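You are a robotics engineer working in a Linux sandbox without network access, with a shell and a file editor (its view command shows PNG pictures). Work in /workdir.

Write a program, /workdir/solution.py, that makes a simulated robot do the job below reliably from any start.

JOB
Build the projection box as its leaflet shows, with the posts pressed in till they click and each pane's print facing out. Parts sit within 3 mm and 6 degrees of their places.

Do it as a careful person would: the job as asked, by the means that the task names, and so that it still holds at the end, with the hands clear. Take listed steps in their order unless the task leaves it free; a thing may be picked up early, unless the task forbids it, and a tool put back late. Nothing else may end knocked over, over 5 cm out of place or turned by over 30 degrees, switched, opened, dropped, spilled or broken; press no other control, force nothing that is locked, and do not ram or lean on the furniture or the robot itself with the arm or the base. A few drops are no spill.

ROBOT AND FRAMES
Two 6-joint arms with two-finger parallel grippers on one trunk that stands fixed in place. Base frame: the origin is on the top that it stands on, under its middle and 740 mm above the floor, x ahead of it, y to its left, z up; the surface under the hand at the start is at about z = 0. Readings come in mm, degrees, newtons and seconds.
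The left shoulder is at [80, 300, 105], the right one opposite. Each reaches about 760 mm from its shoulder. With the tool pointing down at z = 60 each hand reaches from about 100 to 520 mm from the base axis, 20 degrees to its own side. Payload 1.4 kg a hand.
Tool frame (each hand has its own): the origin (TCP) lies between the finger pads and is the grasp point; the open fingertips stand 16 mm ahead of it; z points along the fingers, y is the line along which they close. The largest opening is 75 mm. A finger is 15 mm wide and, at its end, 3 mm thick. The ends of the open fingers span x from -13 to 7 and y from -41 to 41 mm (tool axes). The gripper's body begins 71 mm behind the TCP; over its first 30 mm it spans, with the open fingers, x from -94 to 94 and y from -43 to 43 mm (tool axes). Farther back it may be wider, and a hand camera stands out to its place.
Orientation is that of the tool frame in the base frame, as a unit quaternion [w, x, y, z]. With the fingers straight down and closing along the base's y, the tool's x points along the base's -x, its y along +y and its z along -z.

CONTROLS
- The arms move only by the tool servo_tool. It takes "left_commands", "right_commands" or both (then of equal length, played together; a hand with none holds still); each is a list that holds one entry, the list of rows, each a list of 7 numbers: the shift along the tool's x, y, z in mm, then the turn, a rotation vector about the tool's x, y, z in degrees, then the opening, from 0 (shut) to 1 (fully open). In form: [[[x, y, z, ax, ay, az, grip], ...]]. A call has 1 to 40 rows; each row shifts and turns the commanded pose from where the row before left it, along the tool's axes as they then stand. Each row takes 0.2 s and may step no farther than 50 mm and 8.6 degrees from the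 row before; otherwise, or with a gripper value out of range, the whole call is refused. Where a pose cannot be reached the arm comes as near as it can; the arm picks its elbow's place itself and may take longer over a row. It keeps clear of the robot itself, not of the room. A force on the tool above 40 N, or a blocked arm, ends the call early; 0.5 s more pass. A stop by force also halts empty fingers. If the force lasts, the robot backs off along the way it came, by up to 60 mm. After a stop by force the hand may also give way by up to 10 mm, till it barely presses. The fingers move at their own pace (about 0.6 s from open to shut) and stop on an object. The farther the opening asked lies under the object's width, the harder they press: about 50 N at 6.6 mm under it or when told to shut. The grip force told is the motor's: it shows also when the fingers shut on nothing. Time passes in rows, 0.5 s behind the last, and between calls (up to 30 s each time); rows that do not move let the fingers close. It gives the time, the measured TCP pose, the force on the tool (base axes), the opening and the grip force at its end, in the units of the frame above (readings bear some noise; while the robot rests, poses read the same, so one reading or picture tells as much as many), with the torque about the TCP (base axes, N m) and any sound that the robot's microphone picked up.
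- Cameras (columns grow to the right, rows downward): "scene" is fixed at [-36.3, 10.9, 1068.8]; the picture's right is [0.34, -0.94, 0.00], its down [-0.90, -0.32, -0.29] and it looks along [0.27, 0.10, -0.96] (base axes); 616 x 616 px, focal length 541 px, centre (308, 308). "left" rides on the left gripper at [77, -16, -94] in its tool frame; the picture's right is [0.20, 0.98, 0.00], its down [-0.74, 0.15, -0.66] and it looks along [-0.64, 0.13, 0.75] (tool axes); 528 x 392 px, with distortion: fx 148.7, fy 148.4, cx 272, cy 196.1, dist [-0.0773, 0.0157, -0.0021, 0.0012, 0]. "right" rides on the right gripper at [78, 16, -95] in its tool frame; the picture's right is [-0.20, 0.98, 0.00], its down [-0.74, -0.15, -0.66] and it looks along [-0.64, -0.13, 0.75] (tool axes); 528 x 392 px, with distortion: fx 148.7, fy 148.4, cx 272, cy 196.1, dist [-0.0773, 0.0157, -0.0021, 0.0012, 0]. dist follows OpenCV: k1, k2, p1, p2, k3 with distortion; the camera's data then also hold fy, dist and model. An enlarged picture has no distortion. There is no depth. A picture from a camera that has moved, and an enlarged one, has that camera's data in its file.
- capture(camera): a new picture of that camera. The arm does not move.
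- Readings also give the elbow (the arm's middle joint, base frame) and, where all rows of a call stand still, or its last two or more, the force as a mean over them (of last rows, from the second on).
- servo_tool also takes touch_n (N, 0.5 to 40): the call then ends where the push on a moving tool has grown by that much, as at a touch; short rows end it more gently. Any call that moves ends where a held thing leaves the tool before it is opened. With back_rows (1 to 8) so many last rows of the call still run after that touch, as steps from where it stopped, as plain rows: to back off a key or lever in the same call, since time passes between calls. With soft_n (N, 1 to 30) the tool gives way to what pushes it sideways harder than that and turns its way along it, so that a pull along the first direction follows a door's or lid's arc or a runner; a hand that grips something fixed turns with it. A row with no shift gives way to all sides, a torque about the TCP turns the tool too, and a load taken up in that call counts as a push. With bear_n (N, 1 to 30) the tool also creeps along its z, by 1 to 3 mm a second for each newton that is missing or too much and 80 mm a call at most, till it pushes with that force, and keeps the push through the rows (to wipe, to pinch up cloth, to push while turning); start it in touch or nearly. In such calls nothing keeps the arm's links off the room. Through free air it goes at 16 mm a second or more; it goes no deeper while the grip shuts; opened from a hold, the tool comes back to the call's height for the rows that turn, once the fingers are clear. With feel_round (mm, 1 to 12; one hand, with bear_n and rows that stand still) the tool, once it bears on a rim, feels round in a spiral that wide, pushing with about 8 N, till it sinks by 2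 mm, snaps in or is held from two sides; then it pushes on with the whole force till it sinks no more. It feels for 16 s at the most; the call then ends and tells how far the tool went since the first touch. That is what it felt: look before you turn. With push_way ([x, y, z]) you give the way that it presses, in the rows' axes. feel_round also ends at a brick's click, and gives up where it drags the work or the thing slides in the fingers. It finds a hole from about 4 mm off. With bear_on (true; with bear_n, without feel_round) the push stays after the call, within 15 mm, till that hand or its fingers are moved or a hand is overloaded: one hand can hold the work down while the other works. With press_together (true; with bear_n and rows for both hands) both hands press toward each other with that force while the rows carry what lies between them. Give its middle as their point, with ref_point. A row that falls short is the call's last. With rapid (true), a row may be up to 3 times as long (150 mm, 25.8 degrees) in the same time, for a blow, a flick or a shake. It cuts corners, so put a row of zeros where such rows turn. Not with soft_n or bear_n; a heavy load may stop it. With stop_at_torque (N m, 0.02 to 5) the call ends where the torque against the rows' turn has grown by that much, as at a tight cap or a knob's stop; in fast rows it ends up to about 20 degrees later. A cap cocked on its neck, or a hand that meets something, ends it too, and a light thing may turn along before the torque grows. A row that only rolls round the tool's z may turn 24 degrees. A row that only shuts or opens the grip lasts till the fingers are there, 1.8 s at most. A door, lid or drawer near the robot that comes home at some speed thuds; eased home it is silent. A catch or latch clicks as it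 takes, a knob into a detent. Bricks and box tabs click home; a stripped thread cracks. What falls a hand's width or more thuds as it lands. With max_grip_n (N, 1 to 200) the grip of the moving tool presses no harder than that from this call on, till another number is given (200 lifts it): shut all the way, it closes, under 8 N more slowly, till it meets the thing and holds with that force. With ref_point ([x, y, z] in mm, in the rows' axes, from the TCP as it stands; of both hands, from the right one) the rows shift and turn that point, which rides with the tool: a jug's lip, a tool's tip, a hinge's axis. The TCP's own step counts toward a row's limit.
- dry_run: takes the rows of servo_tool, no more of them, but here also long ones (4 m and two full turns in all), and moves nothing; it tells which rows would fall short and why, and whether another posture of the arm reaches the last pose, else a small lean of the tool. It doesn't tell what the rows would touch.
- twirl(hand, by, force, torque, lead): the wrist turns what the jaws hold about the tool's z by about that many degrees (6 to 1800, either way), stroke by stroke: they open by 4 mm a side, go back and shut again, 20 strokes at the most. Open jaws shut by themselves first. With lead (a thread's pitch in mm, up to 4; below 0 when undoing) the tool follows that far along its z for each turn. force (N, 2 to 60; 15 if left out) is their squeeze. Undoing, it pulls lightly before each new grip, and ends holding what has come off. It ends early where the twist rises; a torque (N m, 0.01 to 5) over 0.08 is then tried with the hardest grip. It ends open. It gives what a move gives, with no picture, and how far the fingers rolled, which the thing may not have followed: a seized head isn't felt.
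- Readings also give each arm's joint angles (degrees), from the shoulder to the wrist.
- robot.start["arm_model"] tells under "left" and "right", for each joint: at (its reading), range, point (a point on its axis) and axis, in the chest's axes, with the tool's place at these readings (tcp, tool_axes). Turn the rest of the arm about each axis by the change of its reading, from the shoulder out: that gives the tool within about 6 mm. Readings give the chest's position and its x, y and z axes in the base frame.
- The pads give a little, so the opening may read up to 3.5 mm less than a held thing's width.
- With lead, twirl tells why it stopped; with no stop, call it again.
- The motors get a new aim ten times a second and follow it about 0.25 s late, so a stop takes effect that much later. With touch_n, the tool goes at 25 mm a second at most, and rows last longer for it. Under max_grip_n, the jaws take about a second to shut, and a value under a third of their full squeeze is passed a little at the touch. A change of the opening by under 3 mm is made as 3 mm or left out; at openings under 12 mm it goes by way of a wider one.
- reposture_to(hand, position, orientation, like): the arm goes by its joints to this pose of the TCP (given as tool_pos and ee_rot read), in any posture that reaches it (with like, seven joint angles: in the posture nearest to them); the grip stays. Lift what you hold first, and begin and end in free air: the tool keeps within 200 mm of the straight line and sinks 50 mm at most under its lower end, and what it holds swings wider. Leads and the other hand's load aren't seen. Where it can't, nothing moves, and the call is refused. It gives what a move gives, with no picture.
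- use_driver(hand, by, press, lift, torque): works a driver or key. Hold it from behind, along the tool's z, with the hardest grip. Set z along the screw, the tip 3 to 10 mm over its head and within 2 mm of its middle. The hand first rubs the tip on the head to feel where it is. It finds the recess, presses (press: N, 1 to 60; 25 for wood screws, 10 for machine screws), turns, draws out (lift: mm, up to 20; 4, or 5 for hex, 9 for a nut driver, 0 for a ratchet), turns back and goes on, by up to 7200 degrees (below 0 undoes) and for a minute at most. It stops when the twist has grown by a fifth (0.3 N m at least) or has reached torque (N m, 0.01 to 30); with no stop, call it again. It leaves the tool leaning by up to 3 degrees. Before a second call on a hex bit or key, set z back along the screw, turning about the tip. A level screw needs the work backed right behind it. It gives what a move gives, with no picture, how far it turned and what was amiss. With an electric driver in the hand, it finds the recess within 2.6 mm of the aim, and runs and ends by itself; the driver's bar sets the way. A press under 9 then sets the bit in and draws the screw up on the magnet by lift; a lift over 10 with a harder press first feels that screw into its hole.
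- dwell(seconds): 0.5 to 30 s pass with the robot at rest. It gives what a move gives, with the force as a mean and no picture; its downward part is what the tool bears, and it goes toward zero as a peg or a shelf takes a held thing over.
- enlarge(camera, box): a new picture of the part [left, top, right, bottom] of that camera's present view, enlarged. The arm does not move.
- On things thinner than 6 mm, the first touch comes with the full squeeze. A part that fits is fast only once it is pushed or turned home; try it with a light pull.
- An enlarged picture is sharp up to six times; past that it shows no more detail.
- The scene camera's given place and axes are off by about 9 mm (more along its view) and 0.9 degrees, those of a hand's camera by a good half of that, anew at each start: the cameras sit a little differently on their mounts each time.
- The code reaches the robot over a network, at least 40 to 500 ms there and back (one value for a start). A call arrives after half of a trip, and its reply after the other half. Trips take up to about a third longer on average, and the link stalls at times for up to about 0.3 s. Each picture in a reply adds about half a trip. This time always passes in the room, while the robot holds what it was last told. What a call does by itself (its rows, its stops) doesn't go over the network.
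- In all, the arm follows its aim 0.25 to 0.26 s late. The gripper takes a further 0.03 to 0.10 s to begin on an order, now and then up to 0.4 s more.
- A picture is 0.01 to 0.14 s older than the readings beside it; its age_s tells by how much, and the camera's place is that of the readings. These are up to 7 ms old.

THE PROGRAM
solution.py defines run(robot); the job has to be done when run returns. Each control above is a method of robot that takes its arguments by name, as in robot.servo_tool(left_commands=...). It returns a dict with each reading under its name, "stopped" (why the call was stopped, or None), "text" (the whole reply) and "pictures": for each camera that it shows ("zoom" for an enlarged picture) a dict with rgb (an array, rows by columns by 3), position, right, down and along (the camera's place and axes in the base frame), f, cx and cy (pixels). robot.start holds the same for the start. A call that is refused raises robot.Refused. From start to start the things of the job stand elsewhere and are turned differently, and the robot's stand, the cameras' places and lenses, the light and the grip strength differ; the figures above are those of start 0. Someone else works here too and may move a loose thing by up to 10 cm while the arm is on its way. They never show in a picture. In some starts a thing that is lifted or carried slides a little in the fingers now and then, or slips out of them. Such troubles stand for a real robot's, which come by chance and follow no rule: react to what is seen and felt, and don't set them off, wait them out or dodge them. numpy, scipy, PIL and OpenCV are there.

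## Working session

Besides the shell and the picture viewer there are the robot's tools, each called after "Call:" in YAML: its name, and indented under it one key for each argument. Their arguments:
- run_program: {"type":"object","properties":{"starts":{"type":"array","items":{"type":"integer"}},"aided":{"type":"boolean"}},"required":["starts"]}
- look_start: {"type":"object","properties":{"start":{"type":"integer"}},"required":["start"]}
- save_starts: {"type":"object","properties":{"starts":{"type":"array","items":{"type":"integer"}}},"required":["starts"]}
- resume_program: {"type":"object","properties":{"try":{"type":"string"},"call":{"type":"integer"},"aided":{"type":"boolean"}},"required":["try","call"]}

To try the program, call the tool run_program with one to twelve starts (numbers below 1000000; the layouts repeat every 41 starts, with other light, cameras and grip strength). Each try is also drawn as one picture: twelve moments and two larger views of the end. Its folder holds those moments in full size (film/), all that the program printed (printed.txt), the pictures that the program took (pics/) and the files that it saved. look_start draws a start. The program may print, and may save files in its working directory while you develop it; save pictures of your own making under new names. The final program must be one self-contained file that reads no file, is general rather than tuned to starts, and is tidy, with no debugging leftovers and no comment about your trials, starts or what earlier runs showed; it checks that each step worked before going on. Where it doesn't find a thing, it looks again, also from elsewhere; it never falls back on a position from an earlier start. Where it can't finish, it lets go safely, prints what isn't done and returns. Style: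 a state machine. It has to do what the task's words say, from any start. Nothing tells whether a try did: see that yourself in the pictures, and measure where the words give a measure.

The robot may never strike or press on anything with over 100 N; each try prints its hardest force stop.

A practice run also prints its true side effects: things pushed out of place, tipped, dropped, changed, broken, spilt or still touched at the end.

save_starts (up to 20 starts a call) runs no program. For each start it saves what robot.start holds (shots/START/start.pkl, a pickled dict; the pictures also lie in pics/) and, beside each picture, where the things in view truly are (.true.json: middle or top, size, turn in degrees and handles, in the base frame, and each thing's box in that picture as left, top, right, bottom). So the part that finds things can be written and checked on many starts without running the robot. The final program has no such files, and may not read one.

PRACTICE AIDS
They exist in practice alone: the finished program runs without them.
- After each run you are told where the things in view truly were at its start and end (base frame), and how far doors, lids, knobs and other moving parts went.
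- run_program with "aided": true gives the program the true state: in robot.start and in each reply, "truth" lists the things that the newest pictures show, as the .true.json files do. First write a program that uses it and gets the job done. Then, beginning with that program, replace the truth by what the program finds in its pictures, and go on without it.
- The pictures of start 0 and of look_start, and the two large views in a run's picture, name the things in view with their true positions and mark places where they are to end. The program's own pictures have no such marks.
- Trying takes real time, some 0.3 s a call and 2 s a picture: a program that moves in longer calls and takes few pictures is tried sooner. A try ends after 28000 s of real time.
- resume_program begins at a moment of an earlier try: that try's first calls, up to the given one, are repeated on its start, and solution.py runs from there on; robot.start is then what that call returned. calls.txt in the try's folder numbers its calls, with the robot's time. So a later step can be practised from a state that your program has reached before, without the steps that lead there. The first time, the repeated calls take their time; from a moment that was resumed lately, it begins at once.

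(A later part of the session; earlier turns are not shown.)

```bash
cd /workdir; cat src/j_mount.py src/m_job.py
```

```text
# ----------------------------------------------------------------------------- putting a part into its seat

HOVER, PECK = 6.0, 5.0
NUDGE_DOUBT = np.array([0.2, 0.25, 0.3, 0.14, 0.11, 0.13])


class Mounting:
    """One arm brings its part into a seat, guided by its own camera and by the other arm's."""

    def __init__(self, cell, arm, seat, turn):
        self.cell, self.arm, self.seat, self.turn, self.thing = cell, arm, seat, turn, arm.load
        self.helper, self.views, self.blind = None, [], False
        self.misses, self.jams, self.aside = 0, 0, np.zeros(3)
        # How the part sits in the hand, with the errors of the arm's model at this place taken into it.
        self.hold = arm.hold

    def place(self, q=None):
        """The part's pose in the base's frame, now or in other postures."""
        calibration, arm = self.cell.calibration, self.arm
        return inv(calibration.base()) @ calibration.tool(arm.side, arm.q if q is None else q, arm.push) @ self.hold

    def goal(self, height):
        """The tool's pose with the part at this height over its seat."""
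        return self.cell.calibration.base() @ raised(self.seat.T, height) @ self.turn @ inv(self.hold)

    def gaps(self, Z):
        """How far the points that go in first are from their final places."""
        return apply(Z @ inv(self.turn), self.seat.entries) - apply(self.seat.T, self.seat.entries)

    @property
    def heights(self):
        return self.gaps(self.place())[:, 2]

    def arrive(self):
        """Brings the part over its seat; tells whether it still sits in the fingers as it did."""
        cell, arm, before = self.cell, self.arm, self.arm.hold
        q = arm.readings(np.array([self.goal(self.seat.depth + RISE + more) for more in (24, 12, 0)]))
        cell.travel(arm, np.r_[q[(room(q) > 3) & (cell.space(arm, alone=True).clearance(q) > 8)], q[-1:]][0])
        pictures = cell.pictures_of(arm, self.thing, self.place(), self.seat, False)
        cell.in_hand(arm, pictures)
        self.hold = arm.hold
        try:
            self.hold = inv(arm.tool) @ self.find_base(arm, pictures) @ arm.tool @ arm.hold
        except Lost:
            self.blind = True
        return abs(twist(arm.hold @ inv(before))).max() < 5

    def find_base(self, arm, pictures):
        """Teaches the arm's model where the base shows; gives the error that is left of that model."""
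        calibration, base = self.cell.calibration, self.cell.base_in(arm, pictures, 2.0)
        shift = twist(inv(calibration.base()) @ arm.camera @ base.X)
        if norm(shift[:2]) > 12 or abs(shift[5]) > 3:
            calibration.new_place(arm.camera @ base.X)
        calibration.learn(arm.side, arm.q, arm.push, base)
        return calibration.base() @ inv(arm.camera @ base.X)

    def call_helper(self):
        """The other arm looks on from the side, each time from another place; if it finds none, it keeps out of the way."""
        cell, seat, helper = self.cell, self.seat, self.cell.other(self.arm)
        B = cell.calibration.base()
        entries = apply(B @ raised(seat.T, seat.depth), seat.entries)
        points = np.r_[entries + 3 * EZ, entries + 3 * EZ, apply(B @ raised(seat.T, seat.depth + HOVER), self.thing.shape.corners[::2])]
        own = unit((entries.mean(0) - self.arm.camera[:3, 3]) * (1, 1, 0))
        face = (B @ seat.T)[:3, :3] @ self.thing.shape.face

        def dislike(rays):
            slope = np.arcsin(-rays[:, 2]) / DEG
            return 1.5 * (unit(rays * (1, 1, 0)) @ own) ** 2 + np.maximum(abs(slope - 33) - 10, 0) / 12 \
                + 6 * np.maximum(0.45 * norm(face) - abs(rays @ face), 0) + staleness(rays, self.views)

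        postures = [self.arm.readings(self.goal(h)) for h in (0, seat.depth / 2)]
        postures += [pressing(self.arm.side, postures[0], self.tip(), force) for force in seat.forces[1::2]]
        swept = np.nan_to_num(np.concatenate([cell.spheres(self.arm, q) for q in postures]))
        for _ in range(2):
            try:
                view = cell.viewpoint(helper, points, 200, dislike, [self.thing], swept)
            except Trouble:
                break
            self.views.append(unit(points.mean(0) - (cell.calibration.tool(helper.side, view) @ helper.mount)[:3, 3]))
            if cell.go(helper, view, None, EFFORTS):
                self.helper = helper
                break
        if self.helper is None and (self.blind or not cell.go(helper, cell.nook(helper, swept), None, EFFORTS)):
            raise Trouble("no place to look from")
        if self.blind:
            self.find_base(helper, cell.pictures_of(helper, self.thing, self.place(), seat, False))
            self.gauge(2.0)

    def measure(self, Z, cov):
        """The part's pose in the base's frame as the cameras see it; it is expected at Z."""
        results, eyes = [], [eye for eye in (self.arm, self.helper)[self.blind:] if eye]
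        for eye in eyes:
            try:
                results.append(self.cell.over_base(eye, self.thing, Z, cov, self.seat))
            except Lost:
                if eye is eyes[-1] and not results:
                    raise
        return fuse(*results[0], *results[1])[0] if len(results) == 2 else results[0][0]

    def gauge(self, looseness=1.0):
        cov = carry(IN_HAND * looseness ** 2 + spread(1.2, 0.3), inv(self.hold))
        self.hold = inv(self.arm.tool) @ self.cell.calibration.base() @ self.measure(self.place(), cov)

    def hover(self):
        """Goes to the place over the seat from which the shoulder alone brings the part down on it."""
        arm, depth = self.arm, self.seat.depth
        height = HOVER + (10 if self.heights.mean() > depth + HOVER + 10 else 4)
        q = arm.readings(self.goal(depth))
        q = q - np.eye(6)[1] * HOVER / sinking(arm.side, q, self.tip())[1]
        arm.glide(raised(self.cell.calibration.tool(arm.side, q), height - HOVER), 3)
        arm.anchor()

    def landing(self, q):
        """Where the entry points would come down if the shoulder alone turned, how the part would be turned, and its height now."""
        Z = self.place(np.stack([q, q + np.eye(6)[1]], -2))
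        gaps = self.gaps(Z)
        fall = gaps[..., 1, :, :] - gaps[..., 0, :, :]
        height = gaps[..., 0, :, 2].mean(-1) - self.seat.depth
        way = (height + 0.6) / -fall[..., 2].mean(-1)
        down = gaps[..., 0, :, :] + way[..., None, None] * fall - self.aside
        turns = rotvec((Z @ inv(self.seat.T @ self.turn)).reshape(-1, 4, 4)[:, :3, :3]).reshape(Z.shape[:-2] + (3,))
        return down[..., :2], turns[..., 0, :] + way[..., None] * (turns[..., 1, :] - turns[..., 0, :]), height

    def errors(self, q):
        down, turn, height = self.landing(q)
        return np.column_stack([down.reshape(len(q), -1) / len(self.seat.entries) ** 0.5,
                                (0.25 if norm(turn[0]) < 1.8 else 0.6) * turn, 0.15 * (height - HOVER)])

    def lined_up(self, tolerance):
        down, turn, height = self.landing(self.arm.q)
        return norm(down).max() < tolerance and norm(turn) < 1.6 + 1.5 * tolerance and 2 < height < HOVER + 4

    def align(self, tolerance):
        """Nudges the joints that serve best until the part would come down within the tolerance."""
        arm = self.arm
        for n in range(14):
            if self.lined_up(tolerance + 0.04 * max(n - 5, 0)):
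                return True
            errors = self.errors(arm.q + np.r_[np.zeros((1, 6)), 0.1 * np.eye(6)])
            E, options = (errors[1:] - errors[0]).T / 0.1, []
            for used in itertools.product((0, 1), repeat=6):
                A = E * used
                change = -np.linalg.solve(A.T @ A + 0.08 * np.eye(6), A.T @ errors[0])
                doubt = NUDGE_DOUBT * used + 0.15 * abs(change)
                options.append((norm(errors[0] + E @ change) ** 2 + 0.5 * ((E * doubt) ** 2).sum() + 0.08 * change @ change, change))
            change = min(options[1:], key=lambda option: option[0])[1]
            arm.nudge(np.where(abs(change) > 0.01, change / max(abs(change).max() / 1.5, 1), 0))
        return self.lined_up(tolerance + 0.4)

    def tip(self):
        return apply(self.hold @ inv(self.turn), self.seat.entries.mean(0))

    def entered(self):
        return self.heights.mean() < self.seat.depth - 2.8

    def swoop(self, height):
        """Takes the part to a height by the shoulder alone."""
        self.arm.lean((self.heights.mean() - height) / sinking(self.arm.side, self.arm.q, self.tip())[1])

    def peck(self):
        """Comes down on the seat; tells whether the part has found its way in."""
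        self.swoop(self.seat.depth - PECK)
        return self.entered()

    def coax(self):
        self.arm.press(self.tip(), 3.0)
        return self.entered()

    def back_off(self):
        """Lifts the part off after a miss. Once misses repeat, the aim wanders round the measured place."""
        self.arm.relax()
        if self.entered():
            self.jams += 1
            self.hover()
        else:
            self.swoop(self.seat.depth + HOVER)
            self.arm.anchor()
        self.misses += 1
        self.aside = (self.misses > 1) * about(2, 137 * self.misses) @ EX

    def lower(self):
        self.arm.clicked = False
        self.arm.glide(self.goal(0.0), 4, relax=False)

    def press(self):
        """Pushes the part home; tells whether it got there."""
        for force in self.seat.forces:
            try:
                self.arm.press(self.tip(), force)
            except Trouble:
                break
            if self.arm.clicked or (not self.seat.clicks and self.heights.mean() < 1.0):
                break
        self.arm.relax()
        return self.arm.clicked if self.seat.clicks else self.heights.mean() < 4.5

    def inspect(self):
        """Measures the part that has been let go; tells whether it sits in its seat."""
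        goal = self.seat.T @ self.turn
        self.thing.cov = carry(spread(1.5, 1.5, 3, 2, 2, 2), pose(self.seat.entries.mean(0)))
        Z = self.measure(goal, self.thing.cov)
        self.thing.T, self.thing.lift = self.cell.calibration.base() @ Z, self.seat.depth + RISE
        error = twist(inv(goal @ pose(self.thing.shape.middle)) @ Z @ pose(self.thing.shape.middle))
        # Pins and grooves leave no play: a part that is not in them stands high, leans, or is far off.
        return error[2] < 3.2 and norm(error[:2]) < 6 and norm(error[3:6 - self.thing.shape.round]) < 5


# ----------------------------------------------------------------------------- the job

def leaflet_steps():
    """The seats in the leaflet's order; those of one step may be filled in any order."""
    ends = [(-59, 0, 0), (59, 0, 0)]
    return [[Seat("block", flat(0, 0, BASE_TOP, 0), 12, [(20, -12, 0), (20, 12, 0)])],
            [Seat("boss", flat(-16, 0, BASE_TOP + 22, 0), 18, [(0, 0, -18)])],
            [Seat("post", flat(POST_PLACE * x, POST_PLACE * y, BASE_TOP, 0), 12, [(0, 0, -12)], (10, 17, 24, 31), True) for x, y in CORNERS],
            [Seat("blue pane", flat(0, -POST_PLACE, BASE_TOP, 0), POST_HEIGHT, ends),
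             Seat("green pane", flat(POST_PLACE, 0, BASE_TOP, 90), POST_HEIGHT, ends)],
            [Seat("top", flat(0, 0, BASE_TOP + POST_HEIGHT, 0), 12, [(POST_PLACE * x, POST_PLACE * y, 0) for x, y in CORNERS])]]


class Job:
    """The state machine. Each state is a method that returns the next state's name."""

    SETBACKS, VISITS = 10, 150

    def __init__(self, robot):
        self.cell, self.steps = Cell(robot), leaflet_steps()
        self.seat = self.plan = self.mounting = self.trouble = self.attempt = None
        self.calibrated, self.setbacks, self.visits = False, 0, 0

    def step(self, state):
        """Runs a state. Trouble leads to recovery, and too much of it with one part to giving up."""
        self.visits += 1
        try:
            following = getattr(self, state)()
        except Exception as trouble:
            print("Setback in the state '%s': %s" % (state, trouble))
            self.trouble, following = trouble, "recover"
            self.setbacks += 1
        if state in ("give_up", "finish"):
            return {"give_up": "finish", "finish": None}[state]
        return following if self.setbacks <= self.SETBACKS and self.visits <= self.VISITS else "give_up"

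    @property
    def holder(self):
        return next((arm for arm in self.cell.arms if arm.load), None)

    def open_seats(self):
        return [[seat for seat in step if seat.thing is None] for step in self.steps]

    def parts_for(self, seat):
        return [thing for thing in self.cell.things if thing.name == seat.name and thing.seat is None]

    def hardness(self, seat, filled):
        """The cost of getting at a seat once some other seats are filled."""
        planner = Planner(self.cell, self.parts_for(seat)[0], 1.0)
        for other in set(filled) - {seat}:
            planner.boxes += self.parts_for(other)[0].shape.solid.at(self.cell.calibration.base() @ other.T)
        return min(planner.seat_costs(arm, seat, planner.shape.grasps)[0].min() for arm in self.cell.arms)

    def make_plan(self, things):
        for daring in (0.0, 1.0, 2.0):
            plan = None
            for thing in things:
                plan = Planner(self.cell, thing, daring).plan(self.seat, plan.cost if plan else np.inf) or plan
            if plan:
                return plan
        raise Trouble("no way to bring the " + self.seat.name + " to its place")

    # ------------------------------------------------------------------------- getting to know the place

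    def start(self):
        look_for(self.cell, self.cell.scene, self.cell.missing(), CERTAIN)
        for arm in self.cell.arms:
            arm.glide(moved(arm.tool, (0, 0, 80), (0, -30, 0)), 20)
            arm.swing(PARK[arm.side])
        look_for(self.cell, self.cell.scene, self.cell.missing())
        return "search"

    def search(self):
        cell = self.cell
        wanted = [thing for thing in cell.missing() if self.calibrated or thing is cell.base]
        search_for(cell, wanted)
        for thing in wanted:
            if thing.T is None and thing is not cell.leaflet:
                raise Trouble("the " + thing.name + " cannot be found")
        return "calibrate" if not self.calibrated else "carry" if self.holder else "choose"

    def calibrate(self):
        cell = self.cell
        for arm in cell.arms:
            sightings = calibrate(cell, arm)
            cell.park(arm)
            if sightings < 4:
                raise Lost(cell.base)
        if not tie_scene(cell):
            cell.lose(cell.base)
            cell.calibration.forget()
            raise Lost(cell.base)
        self.calibrated = True
        return "search"

    # ------------------------------------------------------------------------- bringing a part

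    def choose(self):
        """Of the seats that are next, those that are easy to get at with the others filled are left for later."""
        seats = next(filter(None, self.open_seats()), None)
        if seats is None:
            return "finish"
        while len(seats) > 1:
            seats.remove(min(seats, key=lambda seat: self.hardness(seat, seats)))
        self.seat = seats[0]
        try:
            self.plan = self.make_plan(self.parts_for(self.seat))
        except Trouble:
            return "survey"
        return "locate"

    def survey(self):
        """A part that seems hard to get at may have been misjudged from afar."""
        cell, things = self.cell, self.parts_for(self.seat)
        thing = things[self.setbacks % len(things)]
        arm = cell.arms[bool(thing.T[1, 3] < 0)]
        cell.park(cell.other(arm))
        locate(cell, arm, thing)
        self.plan = self.make_plan(things)
        return "locate"

    def locate(self):
        """Measures the part from a posture like the one that will take it."""
        cell, thing, (arm, k) = self.cell, self.plan.thing, self.plan.holds[0]
        cell.park(cell.other(arm))
        self.attempt = thing, arm, k
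        locate(cell, arm, thing, stand_off(arm, thing.shape, thing.T, k))
        self.plan = self.make_plan([thing])
        return "pick"

    def pick(self):
        cell, thing, (arm, k) = self.cell, self.plan.thing, self.plan.holds[0]
        cell.park(cell.other(arm))
        self.attempt = thing, arm, k
        if abs(approach(cell, arm, thing, k, self.plan.spare)).max() > 14:
            self.plan = self.make_plan([thing])
            return "pick"
        grip(arm, thing, k)
        return "carry" if lift(cell, arm) else "locate"

    def carry(self):
        try:
            self.plan = self.make_plan([self.plan.thing])
        except Trouble:
            put_down(self.cell, self.holder)
            raise
        return "pass_on" if self.plan.meetings else "present"

    def pass_on(self):
        self.attempt = self.plan.thing, *self.plan.holds[1]
        hand_over(self.cell, self.holder, self.plan.holds[1][1], self.plan.meetings[0])
        return "carry"

    # ------------------------------------------------------------------------- mounting it

    def present(self):
        self.attempt = self.plan.thing, *self.plan.holds[0]
        self.mounting = Mounting(self.cell, self.holder, self.seat, self.plan.turn)
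        if not self.mounting.arrive():
            return "carry"
        self.mounting.call_helper()
        self.mounting.hover()
        return "align"

    def align(self):
        mounting = self.mounting
        for n in range(6):
            mounting.gauge(2.0 if mounting.misses and not n else 1.0)
            confirmed = mounting.lined_up(1.5) and (n > 0 or mounting.misses > 0)
            if not mounting.align(0.5 if confirmed else 0.8):
                mounting.hover()
            elif confirmed:
                return "insert"
        raise Trouble("the " + mounting.thing.name + " cannot be lined up")

    def insert(self):
        if not (self.mounting.peck() or self.mounting.coax()):
            return "back_off"
        self.mounting.lower()
        return "press"

    def press(self):
        return "release" if self.mounting.press() else "back_off"

    def back_off(self):
        self.mounting.back_off()
        if self.mounting.misses > 4 or self.mounting.jams > 1:
            raise Trouble("the " + self.mounting.thing.name + " does not go in")
        if self.mounting.misses == 2:
            self.mounting.call_helper()
        return "align"

    def release(self):
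        mounting = self.mounting
        let_go(mounting.arm, mounting.thing.shape.rises[mounting.arm.grasp] * EZ)
        if not (mounting.seat.clicks or mounting.inspect() or mounting.inspect()):
            raise Trouble("the " + mounting.thing.name + " does not sit in its place")
        mounting.thing.seat, mounting.seat.thing = mounting.seat.T @ mounting.turn, mounting.thing
        self.attempt, self.setbacks, self.visits = None, 0, 0
        return "choose"

    # ------------------------------------------------------------------------- trouble and the end

    def check_hands(self):
        """Finds out what the hands still hold, and takes them out of tight places."""
        cell = self.cell
        reply = cell.robot.dwell(seconds=1.5)
        for arm in cell.arms:
            arm.read(reply)
            if arm.load and arm.width < SHUT:
                cell.lose(arm.load)
            elif not arm.load and arm.opening == 0:
                arm.fingers(min(arm.width + RELEASE, OPENING))
        for arm in sorted(cell.arms, key=lambda a: a.load is not None):
            with contextlib.suppress(Trouble):
                withdraw(cell, arm)

    def recover(self):
        cell, trouble = self.cell, self.trouble
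        if self.attempt:
            self.attempt[0].shun(*self.attempt[1:])
            self.attempt = None
        self.check_hands()
        if self.holder:
            cell.in_hand(self.holder)
        if isinstance(trouble, Lost) and not any(arm.load is trouble.thing for arm in cell.arms):
            cell.lose(trouble.thing)
        return "search"

    def give_up(self):
        self.check_hands()
        if self.holder:
            put_down(self.cell, self.holder)

    def finish(self):
        undone = [seat.name for step in self.open_seats() for seat in step]
        print("Not mounted: " + ", ".join(undone) + "." if undone else "The projection box is built.")
        for arm in self.cell.arms:
            self.cell.park(arm)


def run(robot):
    job, state = Job(robot), "start"
    while state:
        state = job.step(state)
```

```bash
cd /workdir; cat src/d_arm.py src/e_space.py; cat devrun.py
```

```text
# ----------------------------------------------------------------------------- driving an arm

FRICTION_LAG = np.array([0.37, 0.85, 0.92, 0.90, 0.70, 0.60])
BREAKAWAY = np.array([0.35, 1.1, 1.05, 0.7, 0.6, 0.55])
STIFFNESS = np.array([80, 80, 80, 10, 10, 10]) * DEG
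OPENING, SHUT = 75.0, 1.0


class Trouble(Exception):
    """A step did not go as it should."""


def camera_pose(data):
    u, _, v = np.linalg.svd(np.array([data["right"], data["down"], data["along"]], float).T)
    return pose(data["position"], u @ v)


def read_pose(reply, name):
    w, x, y, z = reply[name + "_ee_rot"]
    return pose(reply[name + "_tool_pos"], Rotation.from_quat([x, y, z, w]).as_matrix())


def sinking(side, q, point):
    """How far a point of the tool's frame sinks (mm) per degree of each joint."""
    heights = forward(side, q[..., None, :] + np.r_[np.zeros((1, 6)), 0.01 * np.eye(6)])[..., 2, :]
    heights = (heights[..., :3] * point[..., None, :]).sum(-1) + heights[..., 3]
    return (heights[..., :1] - heights[..., 1:]) / 0.01


def pressing(side, q, point, force):
    """The aim at which the soft joints, held at q, push straight down at that point with that force."""
    rates = sinking(side, q, point)
    return q + rates * force / 1000 / DEG / STIFFNESS + np.tanh(rates) * FRICTION_LAG


class Eye:
    """A camera: the fixed one, or as part of an arm that of its hand."""

    def __init__(self, robot, name):
        self.robot, self.name, self.lens = robot, name, robot.start["pictures"][name]
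        self.mounted = camera_pose(self.lens)

    @property
    def camera(self):
        return self.mounted

    def doubt(self):
        return spread(6, 0.5)

    def shoot(self, points=np.zeros((0, 3)), margin=6):
        """A picture of the whole view, or one enlarged round these points of the camera's frame."""
        lens, points = self.lens, points[points[:, 2] > 0.35 * norm(points)]
        if not len(points):
            return Picture(self.robot.capture(camera=self.name)["pictures"][self.name])
        size = np.array(lens["rgb"].shape[1::-1])
        K = np.array([[lens["f"], 0, lens["cx"]], [0, lens.get("fy", lens["f"]), lens["cy"]], [0, 0, 1]], float)
        uv = cv2.projectPoints(points, np.zeros(3), np.zeros(3), K, np.array(lens.get("dist", np.zeros(5)), float))[0][:, 0]
        lo, hi = np.clip(uv.min(0) - margin, 0, size), np.clip(uv.max(0) + margin, 0, size)
        half = size * np.clip(((hi - lo) / size).max(), 1 / 6, 1) / 2
        middle = np.clip((lo + hi) / 2, half, size - half)
        box = [int(round(v)) for v in np.r_[middle - half, middle + half]]
        return Picture(self.robot.enlarge(camera=self.name, box=box)["pictures"]["zoom"])


class Arm(Eye):
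    """One arm, driven joint by joint. q is what its motors read, aim what they were last told."""

    def __init__(self, robot, name, calibration):
        super().__init__(robot, name)
        self.side, self.calibration = SIDES[name], calibration
        self.opening, self.push, self.breakaway = OPENING, np.zeros(6), np.tile(BREAKAWAY, (2, 1))
        self.load = self.hold = self.grasp = None
        self.clicked = False
        self.read(robot.start)
        self.aim = self.q.copy()

    def read(self, reply):
        """Takes the readings; the tool's pose refines the joint angles, which are rounded."""
        self.reply = reply
        q = np.array(reply[self.name + "_joint angles"], float)[[0, 1, 3, 4, 5, 6]]
        weight = np.repeat([20.0, 25.0], 3)
        A = np.r_[jacobian(self.side, q) * weight[:, None], np.eye(6) * 30]
        b = np.r_[twist(inv(forward(self.side, q)) @ read_pose(reply, self.name)) * weight, np.zeros(6)]
        self.q = q + np.linalg.lstsq(A, b, rcond=None)[0]
        self.width = reply[self.name + "_width"]
        self.clicked |= any(sound in reply["text"] for sound in ("snap", "click"))
        self.force = np.array(reply.get(self.name + "_mean force", reply[self.name + "_ft_force"]), float)

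    @property
    def tool(self):
        return self.calibration.tool(self.side, self.q, self.push)

    @property
    def mount(self):
        return self.calibration.mount(self.side)

    @property
    def camera(self):
        return self.tool @ self.mount

    def doubt(self):
        return self.calibration.doubt(self.side, self.q)

    def readings(self, T, push=0.0):
        return self.calibration.readings(self.side, T, push)

    def rows(self, aims):
        rows, here = [], forward(self.side, self.aim)
        for goal in forward(self.side, np.array(aims)):
            d = offset(here, goal)
            for there in between(here, goal, int(max(norm(d[:3]) / 48, norm(d[3:]) / 8.3)) + 1):
                rows.append([float(v) for v in twist(inv(here) @ there)] + [float(self.opening / OPENING)])
                here = there
        return rows

    def drive(self, aims, **options):
        """Sends the motors through these aims, 0.2 s each."""
        if not np.isfinite(aims).all():
            raise Trouble("a pose is out of reach")
        aims = np.clip(aims, LIMITS[:, 0] + 0.3, LIMITS[:, 1] - 0.3)
        rows = self.rows(aims)
        for k in range(0, len(rows), 40):
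            self.read(self.robot.servo_tool(**{self.name + "_commands": [rows[k:k + 40]]}, **options))
            reason = self.reply["stopped"] or (self.name + " hand out of reach" in self.reply["text"] and "a pose was not reached")
            if reason:
                self.aim = self.q.copy()
                self.anchor()
                raise Trouble(reason)
        self.aim = aims[-1]
        self.push = np.where(abs(self.aim - self.q) > 0.2, np.sign(self.aim - self.q), self.push)
        if self.load and self.width < SHUT:
            raise Trouble("the " + self.load.name + " has left the fingers")

    def anchor(self):
        """Makes the present pose the commanded one, which drifts in long moves and is unknown after a stop."""
        q, T = self.q, forward(self.side, self.q)
        x, y, z, w = Rotation.from_matrix(T[:3, :3]).as_quat().tolist()
        try:
            self.read(self.robot.reposture_to(hand=self.name, position=T[:3, 3].tolist(), orientation=[w, x, y, z],
                                              like=self.reply[self.name + "_joint angles"]))
            self.aim = q
        except self.robot.Refused:
            pass

    def follow(self, path, relax=True, **options):
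        """Leads each joint along a path by its friction's lag. Relaxed at the end, the arm does not creep."""
        aims, last = [], self.q
        lead = np.clip(self.aim - self.q, -1.6 * FRICTION_LAG, 1.6 * FRICTION_LAG)
        for q in path:
            way = np.sign(q - last) * (abs(q - last) > 0.15)
            lead = np.where((way != 0) & (way * lead < 0.5 * FRICTION_LAG), way * FRICTION_LAG, lead)
            last = np.where(way != 0, q, last)
            aims.append(q + lead)
        self.drive(aims + aims[-1:] + [path[-1] + 0.1 * lead] * (2 * relax), **options)
        if relax:
            self.push = np.sign(lead)

    def relax(self):
        self.drive([self.q + np.clip(self.aim - self.q, -0.25, 0.25)] * 2)

    def swing(self, corners, speed=1.0):
        """Goes by straight lines of the joints through these postures, slowing down at each."""
        path, last = [], self.q
        for q in np.reshape(corners, (-1, 6)):
            tools = forward(self.side, np.linspace(last, q, 5))[:, :3, 3]
            rows = max(abs(q - last).max() / 6, norm(np.diff(tools, axis=0)).sum() / 35) / speed
            t = np.linspace(0, 1, int(1.25 * rows) + 4)[1:]
            path.extend(last + (q - last) * (0.4 * t + 0.3 * (1 - np.cos(np.pi * t)))[:, None])
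            last = q
        self.follow(path)
        self.anchor()

    def glide(self, T, pace=6.0, relax=True, **options):
        """Moves the true tool straight to T, so many mm a row."""
        here = self.tool
        d = offset(here, T)
        path = self.readings(between(here, T, int(max(norm(d[:3]) / pace, norm(d[3:]) / (0.4 * pace))) + 1))
        self.follow(path, relax, **options)

    def settle(self, T, tolerance=1.5):
        """Takes out what friction has left of the way to T."""
        for _ in range(3):
            if norm(offset(self.tool, T)[:3]) < tolerance:
                break
            error, lag = self.readings(T, self.push) - self.q, self.aim - self.q
            lead = np.where(np.sign(error) * lag > 0.6 * FRICTION_LAG, np.clip(lag, -2, 2), np.sign(error) * 0.7 * FRICTION_LAG)
            self.drive([self.q + np.where(abs(error) > 0.1, lead + 0.8 * error, np.clip(lag, -0.3, 0.3))] * 2)

    def nudge(self, change):
        """Moves some joints by fractions of a degree with a pulse, while friction holds the others."""
        way, size, q = np.sign(change), abs(change), self.q
        brief = (size < 0.5) & (BREAKAWAY < 1)
        gain, entry = np.where(brief, 0.4, 0.85), ((way > 0).astype(int), np.arange(6))
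        pulse, rest = q + way * (self.breakaway[entry] + size / gain), q + change
        self.drive([pulse] + [np.where(brief, rest, pulse)] * 2 + [rest])
        self.breakaway[entry] += np.clip(0.5 * (size - way * (self.q - q)) / gain, -0.3, 0.3) * (way != 0)
        self.push = np.where(way * (self.q - q) > 0.2, way, self.push)

    def lean(self, angle):
        """Turns the shoulder alone, which moves the tool on a known arc."""
        way = abs(angle) + max(FRICTION_LAG[1], self.breakaway[int(angle > 0), 1] - 0.25)
        self.drive(self.q + np.eye(6)[1] * np.sign(angle) * np.r_[np.linspace(1.2, way, 4), way][:, None])

    def press(self, point, force):
        """Pushes straight down at a point of the tool's frame."""
        aim = pressing(self.side, self.q, point, force)
        self.drive(np.r_[np.linspace(self.aim, aim, 4)[1:], [aim, aim]])

    def fingers(self, opening):
        self.opening = opening
        self.drive([self.q + np.clip(self.aim - self.q, -0.25, 0.25)] * 4)


# ----------------------------------------------------------------------------- room for the arms

LINK_RADII = np.array([45, 42, 42, 42, 42, 45, 38, 38, 38, 38, 38, 45, 45, 48, 36, 38], float)
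FINGER_ROWS = (((-10, -3.5, 3), 12, 4), ((-19, -9, 2), 2, 5.5), ((-29, -15, -1), -12, 8), ((-43, -23, -4), -28, 11),
               ((-82, -57, -32, -8), -52, 16))
TIPS = 18
CLUTTER = 28.0
THICKER = np.array([0, 0, 0, 9.0])


def hand_spheres(side, width):
    """Spheres (x, y, z, radius) in the tool's frame that cover fingers, gripper and camera; the fingertips come first."""
    fingers = [(x, s * (width / 2 + r), z, r) for xs, z, r in FINGER_ROWS for x in xs for s in (-1, 1)]
    body = [(x, y, -83, 22) for x in (-78, -45, -12) for y in (-26, 0, 26)] + [(-44, 0, z, 35) for z in (-110, -138)]
    camera = [(0, 0, -124, 14), (28, -7 * side, -122, 14), (55, -12 * side, -118, 14), (87, -18 * side, -107, 23)]
    return np.array(fingers + body + camera, float)


def placed(spheres, T):
    centres = apply(T, spheres[:, :3])
    return np.concatenate([centres, np.broadcast_to(spheres[:, 3:], centres.shape[:-1] + (1,))], -1)


def link_spheres(side, q):
    """Spheres that cover the upper arm, the forearm, and the wrist with the motor that stands out from it."""
    shoulder, elbow, wrist, centre = np.moveaxis(chain(side, q)[1], -2, 0)
    forearm = about(2, -side * q[..., 0]) @ about(1, q[..., 1] + q[..., 2] - 90)
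    kink, out = elbow + forearm @ (45.0, 0, 60), forearm @ about(1, q[..., 3] - 90) @ EX
    centres = np.stack([shoulder + (elbow - shoulder) * t for t in np.linspace(0, 1, 6)]
                       + [kink + (wrist - kink) * t for t in np.linspace(0, 1, 6)]
                       + [(wrist + centre) / 2, centre, (wrist + centre) / 2 + 52 * out, centre + 54 * out], -2)
    return np.concatenate([centres, np.broadcast_to(LINK_RADII[:, None], centres.shape[:-1] + (1,))], -1)


def gap_between(a, b):
    """The least gap between two sets of spheres, or between stacks of such sets."""
    A, B = a[..., :3].astype(np.float32), b[..., :3].astype(np.float32)
    squares = (A * A).sum(-1)[..., :, None] + (B * B).sum(-1)[..., None, :] - 2 * A @ np.swapaxes(B, -1, -2)
    return (np.sqrt(np.maximum(squares, 0)) - a[..., :, None, 3].astype(np.float32) - b[..., None, :, 3].astype(np.float32)).min((-1, -2))


def own_gap(links, hand):
    """How far hand and wrist keep from their own arm."""
    return np.minimum(gap_between(np.concatenate([links[..., 11:, :], hand], -2), links[..., :5, :]) - 8,
                      gap_between(hand, links[..., 5:10, :]) + 5)


def cubes(spheres, scale=0.8):
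    return Boxes(pose(spheres[:, :3]), scale * spheres[:, 3:] * np.ones(3))


def tightness(value, least, scale):
    return np.where(value > least, 2.0 * np.exp(-(np.maximum(value, least) - least) / scale), np.inf)


class Space:
    """What one arm, with what it holds, can run into: boxes, the other arm's spheres, the table, low clutter and itself."""

    def __init__(self, side, calibration, boxes, other, width, load=np.zeros((0, 4)), floor=CLUTTER):
        self.side, self.calibration, self.boxes, self.other, self.floor = side, calibration, boxes, other, floor
        self.hand = np.r_[hand_spheres(side, width), load]
        self.bare = len(self.hand) - len(load)

    def clearance(self, q):
        q = np.nan_to_num(q, nan=90.0)
        links, hand = link_spheres(self.side, q), placed(self.hand, self.calibration.tool(self.side, q))
        spheres = np.concatenate([links[..., 3:, :], hand], -2)
        low = hand[..., 2] - hand[..., 3]
        gaps = [(self.boxes.distance(spheres[..., :3]) - spheres[..., 3]).min(-1), own_gap(links, hand),
                low[..., :TIPS].min(-1) - self.floor, low[..., TIPS:self.bare].min(-1) - CLUTTER,
                low[..., self.bare:].min(-1, initial=999) - self.floor, (links[..., 5:, 2] - links[..., 5:, 3]).min(-1) - CLUTTER]
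        if len(self.other):
            gaps.append(gap_between(np.concatenate([links[..., 3:, :] + THICKER, hand], -2), self.other))
        return np.min(gaps, 0)


class Router:
    """Finds a way between two postures that keeps a margin, except near its ends."""

    WEIGHTS = np.array([7.0, 7.0, 6.0, 4.5, 3.5, 2.2])

    def __init__(self, space, start, goal, margin=25.0):
        self.space, self.ends, self.margin = space, np.array([start, goal]), margin
        self.slack = np.minimum(space.clearance(self.ends), margin) - 1.5

    def length(self, a, b):
        return norm((b - a) * self.WEIGHTS)

    def free(self, a, b):
        """How far the straight way from a to b is free, as a fraction."""
        t = np.linspace(0, 1, int(self.length(a, b) / 14) + 2)
        q = a + (b - a) * t[:, None]
        need = np.minimum((self.slack + 0.12 * self.length(q[:, None], self.ends)).min(1), self.margin)
        bad = self.space.clearance(q) < need
        return t[max(bad.argmax() - 2, 0)] if bad.any() else 1.0

    def route(self, tries=400):
        start, goal = self.ends
        if self.free(start, goal) == 1:
            return [goal]
        trees = [([start], [-1]), ([goal], [-1])]
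        for k in range(tries):
            if k % 3:
                q = self.ends[k % 2] + RANDOM.normal(size=6) * RANDOM.choice((60, 150, 300)) / self.WEIGHTS
            else:
                q = start + (goal - start) * RANDOM.random() + (0, -20, -20, 0, 0, 0) + RANDOM.normal(size=6) * 100 / self.WEIGHTS
            q = np.clip(q, np.maximum(LIMITS[:, 0] + 4, (-110, -60, 10, -80, 10, -114)), LIMITS[:, 1] - 4)
            for turn, (nodes, parents) in enumerate(trees[::1 if k % 2 else -1]):
                near = int(self.length(np.array(nodes), q).argmin())
                part = self.free(nodes[near], q)
                if part == 0:
                    break
                q = nodes[near] + (q - nodes[near]) * part
                nodes.append(q)
                parents.append(near)
                if turn == 1 and part == 1:
                    return self.shortened(self.branch(*trees[0])[::-1] + self.branch(*trees[1])[1:])[1:]
        return None

    @staticmethod
    def branch(nodes, parents):
        k, path = len(nodes) - 1, []
        while k >= 0:
            path.append(nodes[k])
            k = parents[k]
        return path

    def shortened(self, path):
        for _ in range(25):
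            if len(path) > 2:
                i, j = np.sort(RANDOM.choice(len(path) - 1, 2, replace=False))
                a, b = (path[k] + (path[k + 1] - path[k]) * RANDOM.random() for k in (i, j))
                if self.free(a, b) == 1:
                    path = path[:i + 1] + [a, b] + path[j + 1:]
        short, k = [path[0]], 0
        while k < len(path) - 1:
            k = next((j for j in range(len(path) - 1, k + 1, -1) if self.free(path[k], path[j]) == 1), k + 1)
            short.append(path[k])
        return short
import dev, inspect, traceback, io, re
from dev import *
sys.path.insert(0,'/workdir/tmp')
CFG=json.load(open('/workdir/tmp/cfg.json'))
HERE=os.path.basename(os.getcwd())
NAMES={'base':'projection base','block':'orange step block','boss':'orange round boss','post':'grooved post','blue pane':'blue pane','green pane':'green pane','top':'yellow pane','leaflet':'projection box leaflet'}
LOGF=open('log.txt','w')
class Proxy:
    def __init__(s,robot,n): s.robot,s.n,s.start,s.Refused,s.last,s.truth=robot,n,robot.start,robot.Refused,robot.start,robot.start.get('truth',[])
    def __getattr__(s,name):
        f=getattr(s.robot,name)
        def call(**k):
            s.n+=1; r=f(**k); s.last=r if 't' in r else s.last
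            if r.get('pictures') and r.get('truth'): s.truth=r['truth']; watch(s.truth)
            extra=[l for l in r['text'].split('\n') if not re.match(r'(t:|left_|right_|chest|truth|\w+ joints allow)',l)]
            if name=='servo_tool' and extra: log('   text',extra)
            return r
        return call
R=None; SEEN=[]; JOB=[None]
def watch(th):
    held=[NAMES[a.load.name] for a in JOB[0].cell.arms if a.load] if JOB[0] else []
    for u in th:
        if u['name'] in held or u['name']=='grooved post' or 'yaw' not in u or 'tilt' not in u: continue
        c=[v for v in SEEN if v['name']==u['name'] and (u['name']!='parts board' or norm(np.subtract(u['centre'],v['centre']))<200)]
        if not c: SEEN.append(dict(u)); continue
        d=np.subtract(u['centre'],c[0]['centre']); y=wrap(u['yaw']-c[0]['yaw'])
        if norm(d)>2.5 or (abs(y)>1.5 and 'boss' not in u['name']): log('SHIFT',u['name'],d.round(),round(y),'tilt',u['tilt']); c[0].update(u)
def true_error(t,T):
    cell=JOB[0].cell; b=[v for v in SEEN if v['name']==NAMES['base']]
    if not b or not cell.calibration.places: return ''
    return versus(t,flat(*b[0]['centre'][:2],0,b[0]['yaw'])@inv(cell.calibration.base())@T,R.truth)
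def log(*a):
    print('%3d %6.1f'%(R.n,R.last.get('t',0)),*a,file=LOGF,flush=True)
_fit=dev.fit; NF=[0]
def fit_logged(model,pictures,priors,cov,blockers=None,*a,**k):
    k.update(zip(('keep','tries'),a)); t0=time.time(); f=_fit(model,pictures,priors,cov,blockers,**k); fr=inspect.stack()[1]; loc=fr.frame.f_locals
    if CFG.get('quiet') and fr.function in CFG['quiet']: return f
    NF[0]+=1; who=getattr(loc.get('arm') or loc.get('eye'),'name','?')[0]; what=getattr(loc.get('thing'),'name','') if fr.function!='base_in' else ''
    log('  fit%03d'%NF[0],fr.function,who,what,'share %.2f n %d'%(f.share,f.count),'moved',twist(inv(priors[0])@f.X).round(1),'d %d'%norm(f.X[:3,3]),'%.1fs'%(time.time()-t0))
    os.makedirs('fits',exist_ok=True)
    cv2.imwrite('fits/%03d.jpg'%NF[0],np.hstack([cv2.resize(overlay(p,[(model,f.X)],1.5,blockers),(792,588)) for p in pictures])[:,:,::-1])
    pickle.dump((model,[(p.f,p.centre,p.rgb) for p in pictures],priors,cov,blockers,k,f.X),open('fits/%03d.pkl'%NF[0],'wb')) if CFG.get('dump') else None
    return f
dev.fit=fit_logged
def wrap_after(cls,name,say):
    old=getattr(cls,name)
    def new(self,*a,**k):
        r=old(self,*a,**k); log('  '+name,*say(self,r,*a)); return r
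    setattr(cls,name,new)
def mstate(m): return ('gaps',m.gaps(m.place()).mean(0).round(1),'rot',rotvec(m.place()[:3,:3]@(m.seat.T@m.turn)[:3,:3].T).round(1),'F',m.arm.force.round(0),'w',m.arm.width)
for n in ('arrive','gauge','hover','align','peck','coax','back_off','lower','press','inspect'):
    if hasattr(Mounting,n): wrap_after(Mounting,n,lambda m,r,*a:(r if r is not None else '',)+mstate(m))
wrap_after(Mounting,'align',lambda m,r,*a:('   landing',m.landing(m.arm.q)[0].round(1).tolist()))
def zs(Z,seat): return (Z[:3,3]-seat.T[:3,3]).round(1), rotvec(Z[:3,:3]@seat.T[:3,:3].T).round(1)
wrap_after(Cell,'over_base',lambda c,r,arm,thing,Z,cov,seat,*a:(arm.name,)+((*zs(r[0],seat),'sig',np.sqrt(np.diag(r[1])).round(1)) if r else ('None',)))
wrap_after(Arm,'fingers',lambda a,r,o:(a.name,o,a.width,a.force.round(0)))
wrap_after(Arm,'press',lambda a,r,p,f:(a.name,f,apply(a.tool,p).round(1),a.force.round(0),a.clicked))
wrap_after(Planner,'plan',lambda P,p,*a:(P.thing.name,p and ([(x.name[0],int(k),int(np.arccos(-P.shape.grasps[k][2,2].clip(-1,1))/DEG)) for x,k in p.holds],round(float(p.cost),1))))
def alltruth(s):
    th=truth(s)
    for f in glob.glob(f'/workdir/shots/{s}/pics/*.true.json')+glob.glob(f'/workdir/shots/{s+41}/pics/*.true.json'): th+=[t for t in json.load(open(f))['things'] if not any(t['name']==u['name'] and norm(np.subtract(t['centre'],u['centre']))<10 for u in th)]
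    return th
def from_truth(cell,th):
    th=list(th)
    for t in cell.things:
        c=[u for u in th if u['name']==NAMES[t.name]]
        if not c: continue
        u=c[0]; th.remove(u); T=flat(*u['centre'],u['yaw'])
        if t.name=='boss' and u['tilt']>45: T=T@pose(R=about(1,u['tilt']))
        t.T=T@pose(-t.shape.middle); t.cov=carry(spread(4,4,3,*[1+u['tilt']*.7]*2,2),pose(t.shape.middle))
        if t.name=='leaflet': t.T=flat(u['centre'][0]-90,u['centre'][1],0,u['yaw']+90)
        t.first_seen=t.T
    cell.base.T[2,3]=0; cell.calibration.new_place(cell.base.T)
def versus(t,T,th):
    c=[u for u in th if u['name']==NAMES[t.name]]
    if not c: return '??'
    m=apply(T,t.shape.middle); u=min(c,key=lambda u:norm(m-u['centre'])); per={'post':90,'boss':1}.get(t.name,360)
    dy=wrap(yaw_of(T)-u['yaw']-(90 if t.name=='leaflet' else 0),per); dt=tilt_of(T)-u['tilt']; d=m-u['centre']
    return '(%d %d %d, %d %d)'%(*d,dy,dt)+('BAD' if norm(d[:2])>45 or abs(dy)>12 or abs(dt)>20 else '')
wrap_after(Cell,'sight',lambda c,r,arm,t,*a:('true error',true_error(t,t.T)))
_spot=dev.spot
def spot_logged(cell,eye,picture,thing):
    f=_spot(cell,eye,picture,thing)
    log(' spot',eye.name,thing.name,f and '%.2f %s'%(f.score,versus(thing,eye.camera@f.X,R.truth))); return f
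dev.spot=spot_logged; TH=[[]]
_nudge=Arm.nudge
def nudge_logged(a,c):
    q=a.q; _nudge(a,c); log('    nudge',c.round(2),(a.q-q).round(2))
Arm.nudge=nudge_logged
def dev_print(*a): log('PRINT',*a); print(R.n,*a)
dev.print=dev_print
class Pk(pickle.Pickler):
    def persistent_id(s,o): return 'robot' if isinstance(o,Proxy) else None
class Upk(pickle.Unpickler):
    def persistent_load(s,i): return R
def run(robot):
    global R
    res=CFG.get('resume'); R=Proxy(robot,int(res.split('/')[-1].split('_')[0]) if res else 0)
    start=int(HERE.split('start')[1]); TH[0]=alltruth(start%41)
    if res:
        job,state=Upk(open('/workdir/runs/'+res,'rb')).load()
        for a in job.cell.arms:
            if 'left_tool_pos' in robot.start: a.read(robot.start)
        exec(CFG.get('patch',''),globals(),dict(job=job,cell=job.cell)); state=CFG.get('state',state)
    else:
        job,state=Job(R),'start'
        if CFG.get('truth'): from_truth(job.cell,alltruth(start%41))
    if not res and 'patch' in CFG: exec(CFG['patch'],globals(),dict(job=job,cell=job.cell)); state=CFG.get('state',state)
    JOB[0]=job; os.makedirs('ck',exist_ok=True); counts={}; t0=time.time()
    while state:
        counts[state]=counts.get(state,0)+1
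        tr,job.trouble=job.trouble,None; Pk(open('ck/%d_%s.pkl'%(R.n,state),'wb')).dump((job,state)); job.trouble=tr
        log('STATE',state,'(real %d s)'%(time.time()-t0))
        if CFG.get('stop',{}).get(state)==counts[state]: break
        before=job.trouble
        try:
            state=job.step(state)
            if job.trouble is not before: log('TROUBLE',' < '.join('%s:%d'%(x.name,x.lineno) for x in traceback.extract_tb(job.trouble.__traceback__)[::-1]),type(job.trouble).__name__); job.trouble=job.trouble.with_traceback(None)
            if job.setbacks>=CFG.get('setbacks',99): break
        except Exception: log(traceback.format_exc()); print(traceback.format_exc()[-300:]); break
```

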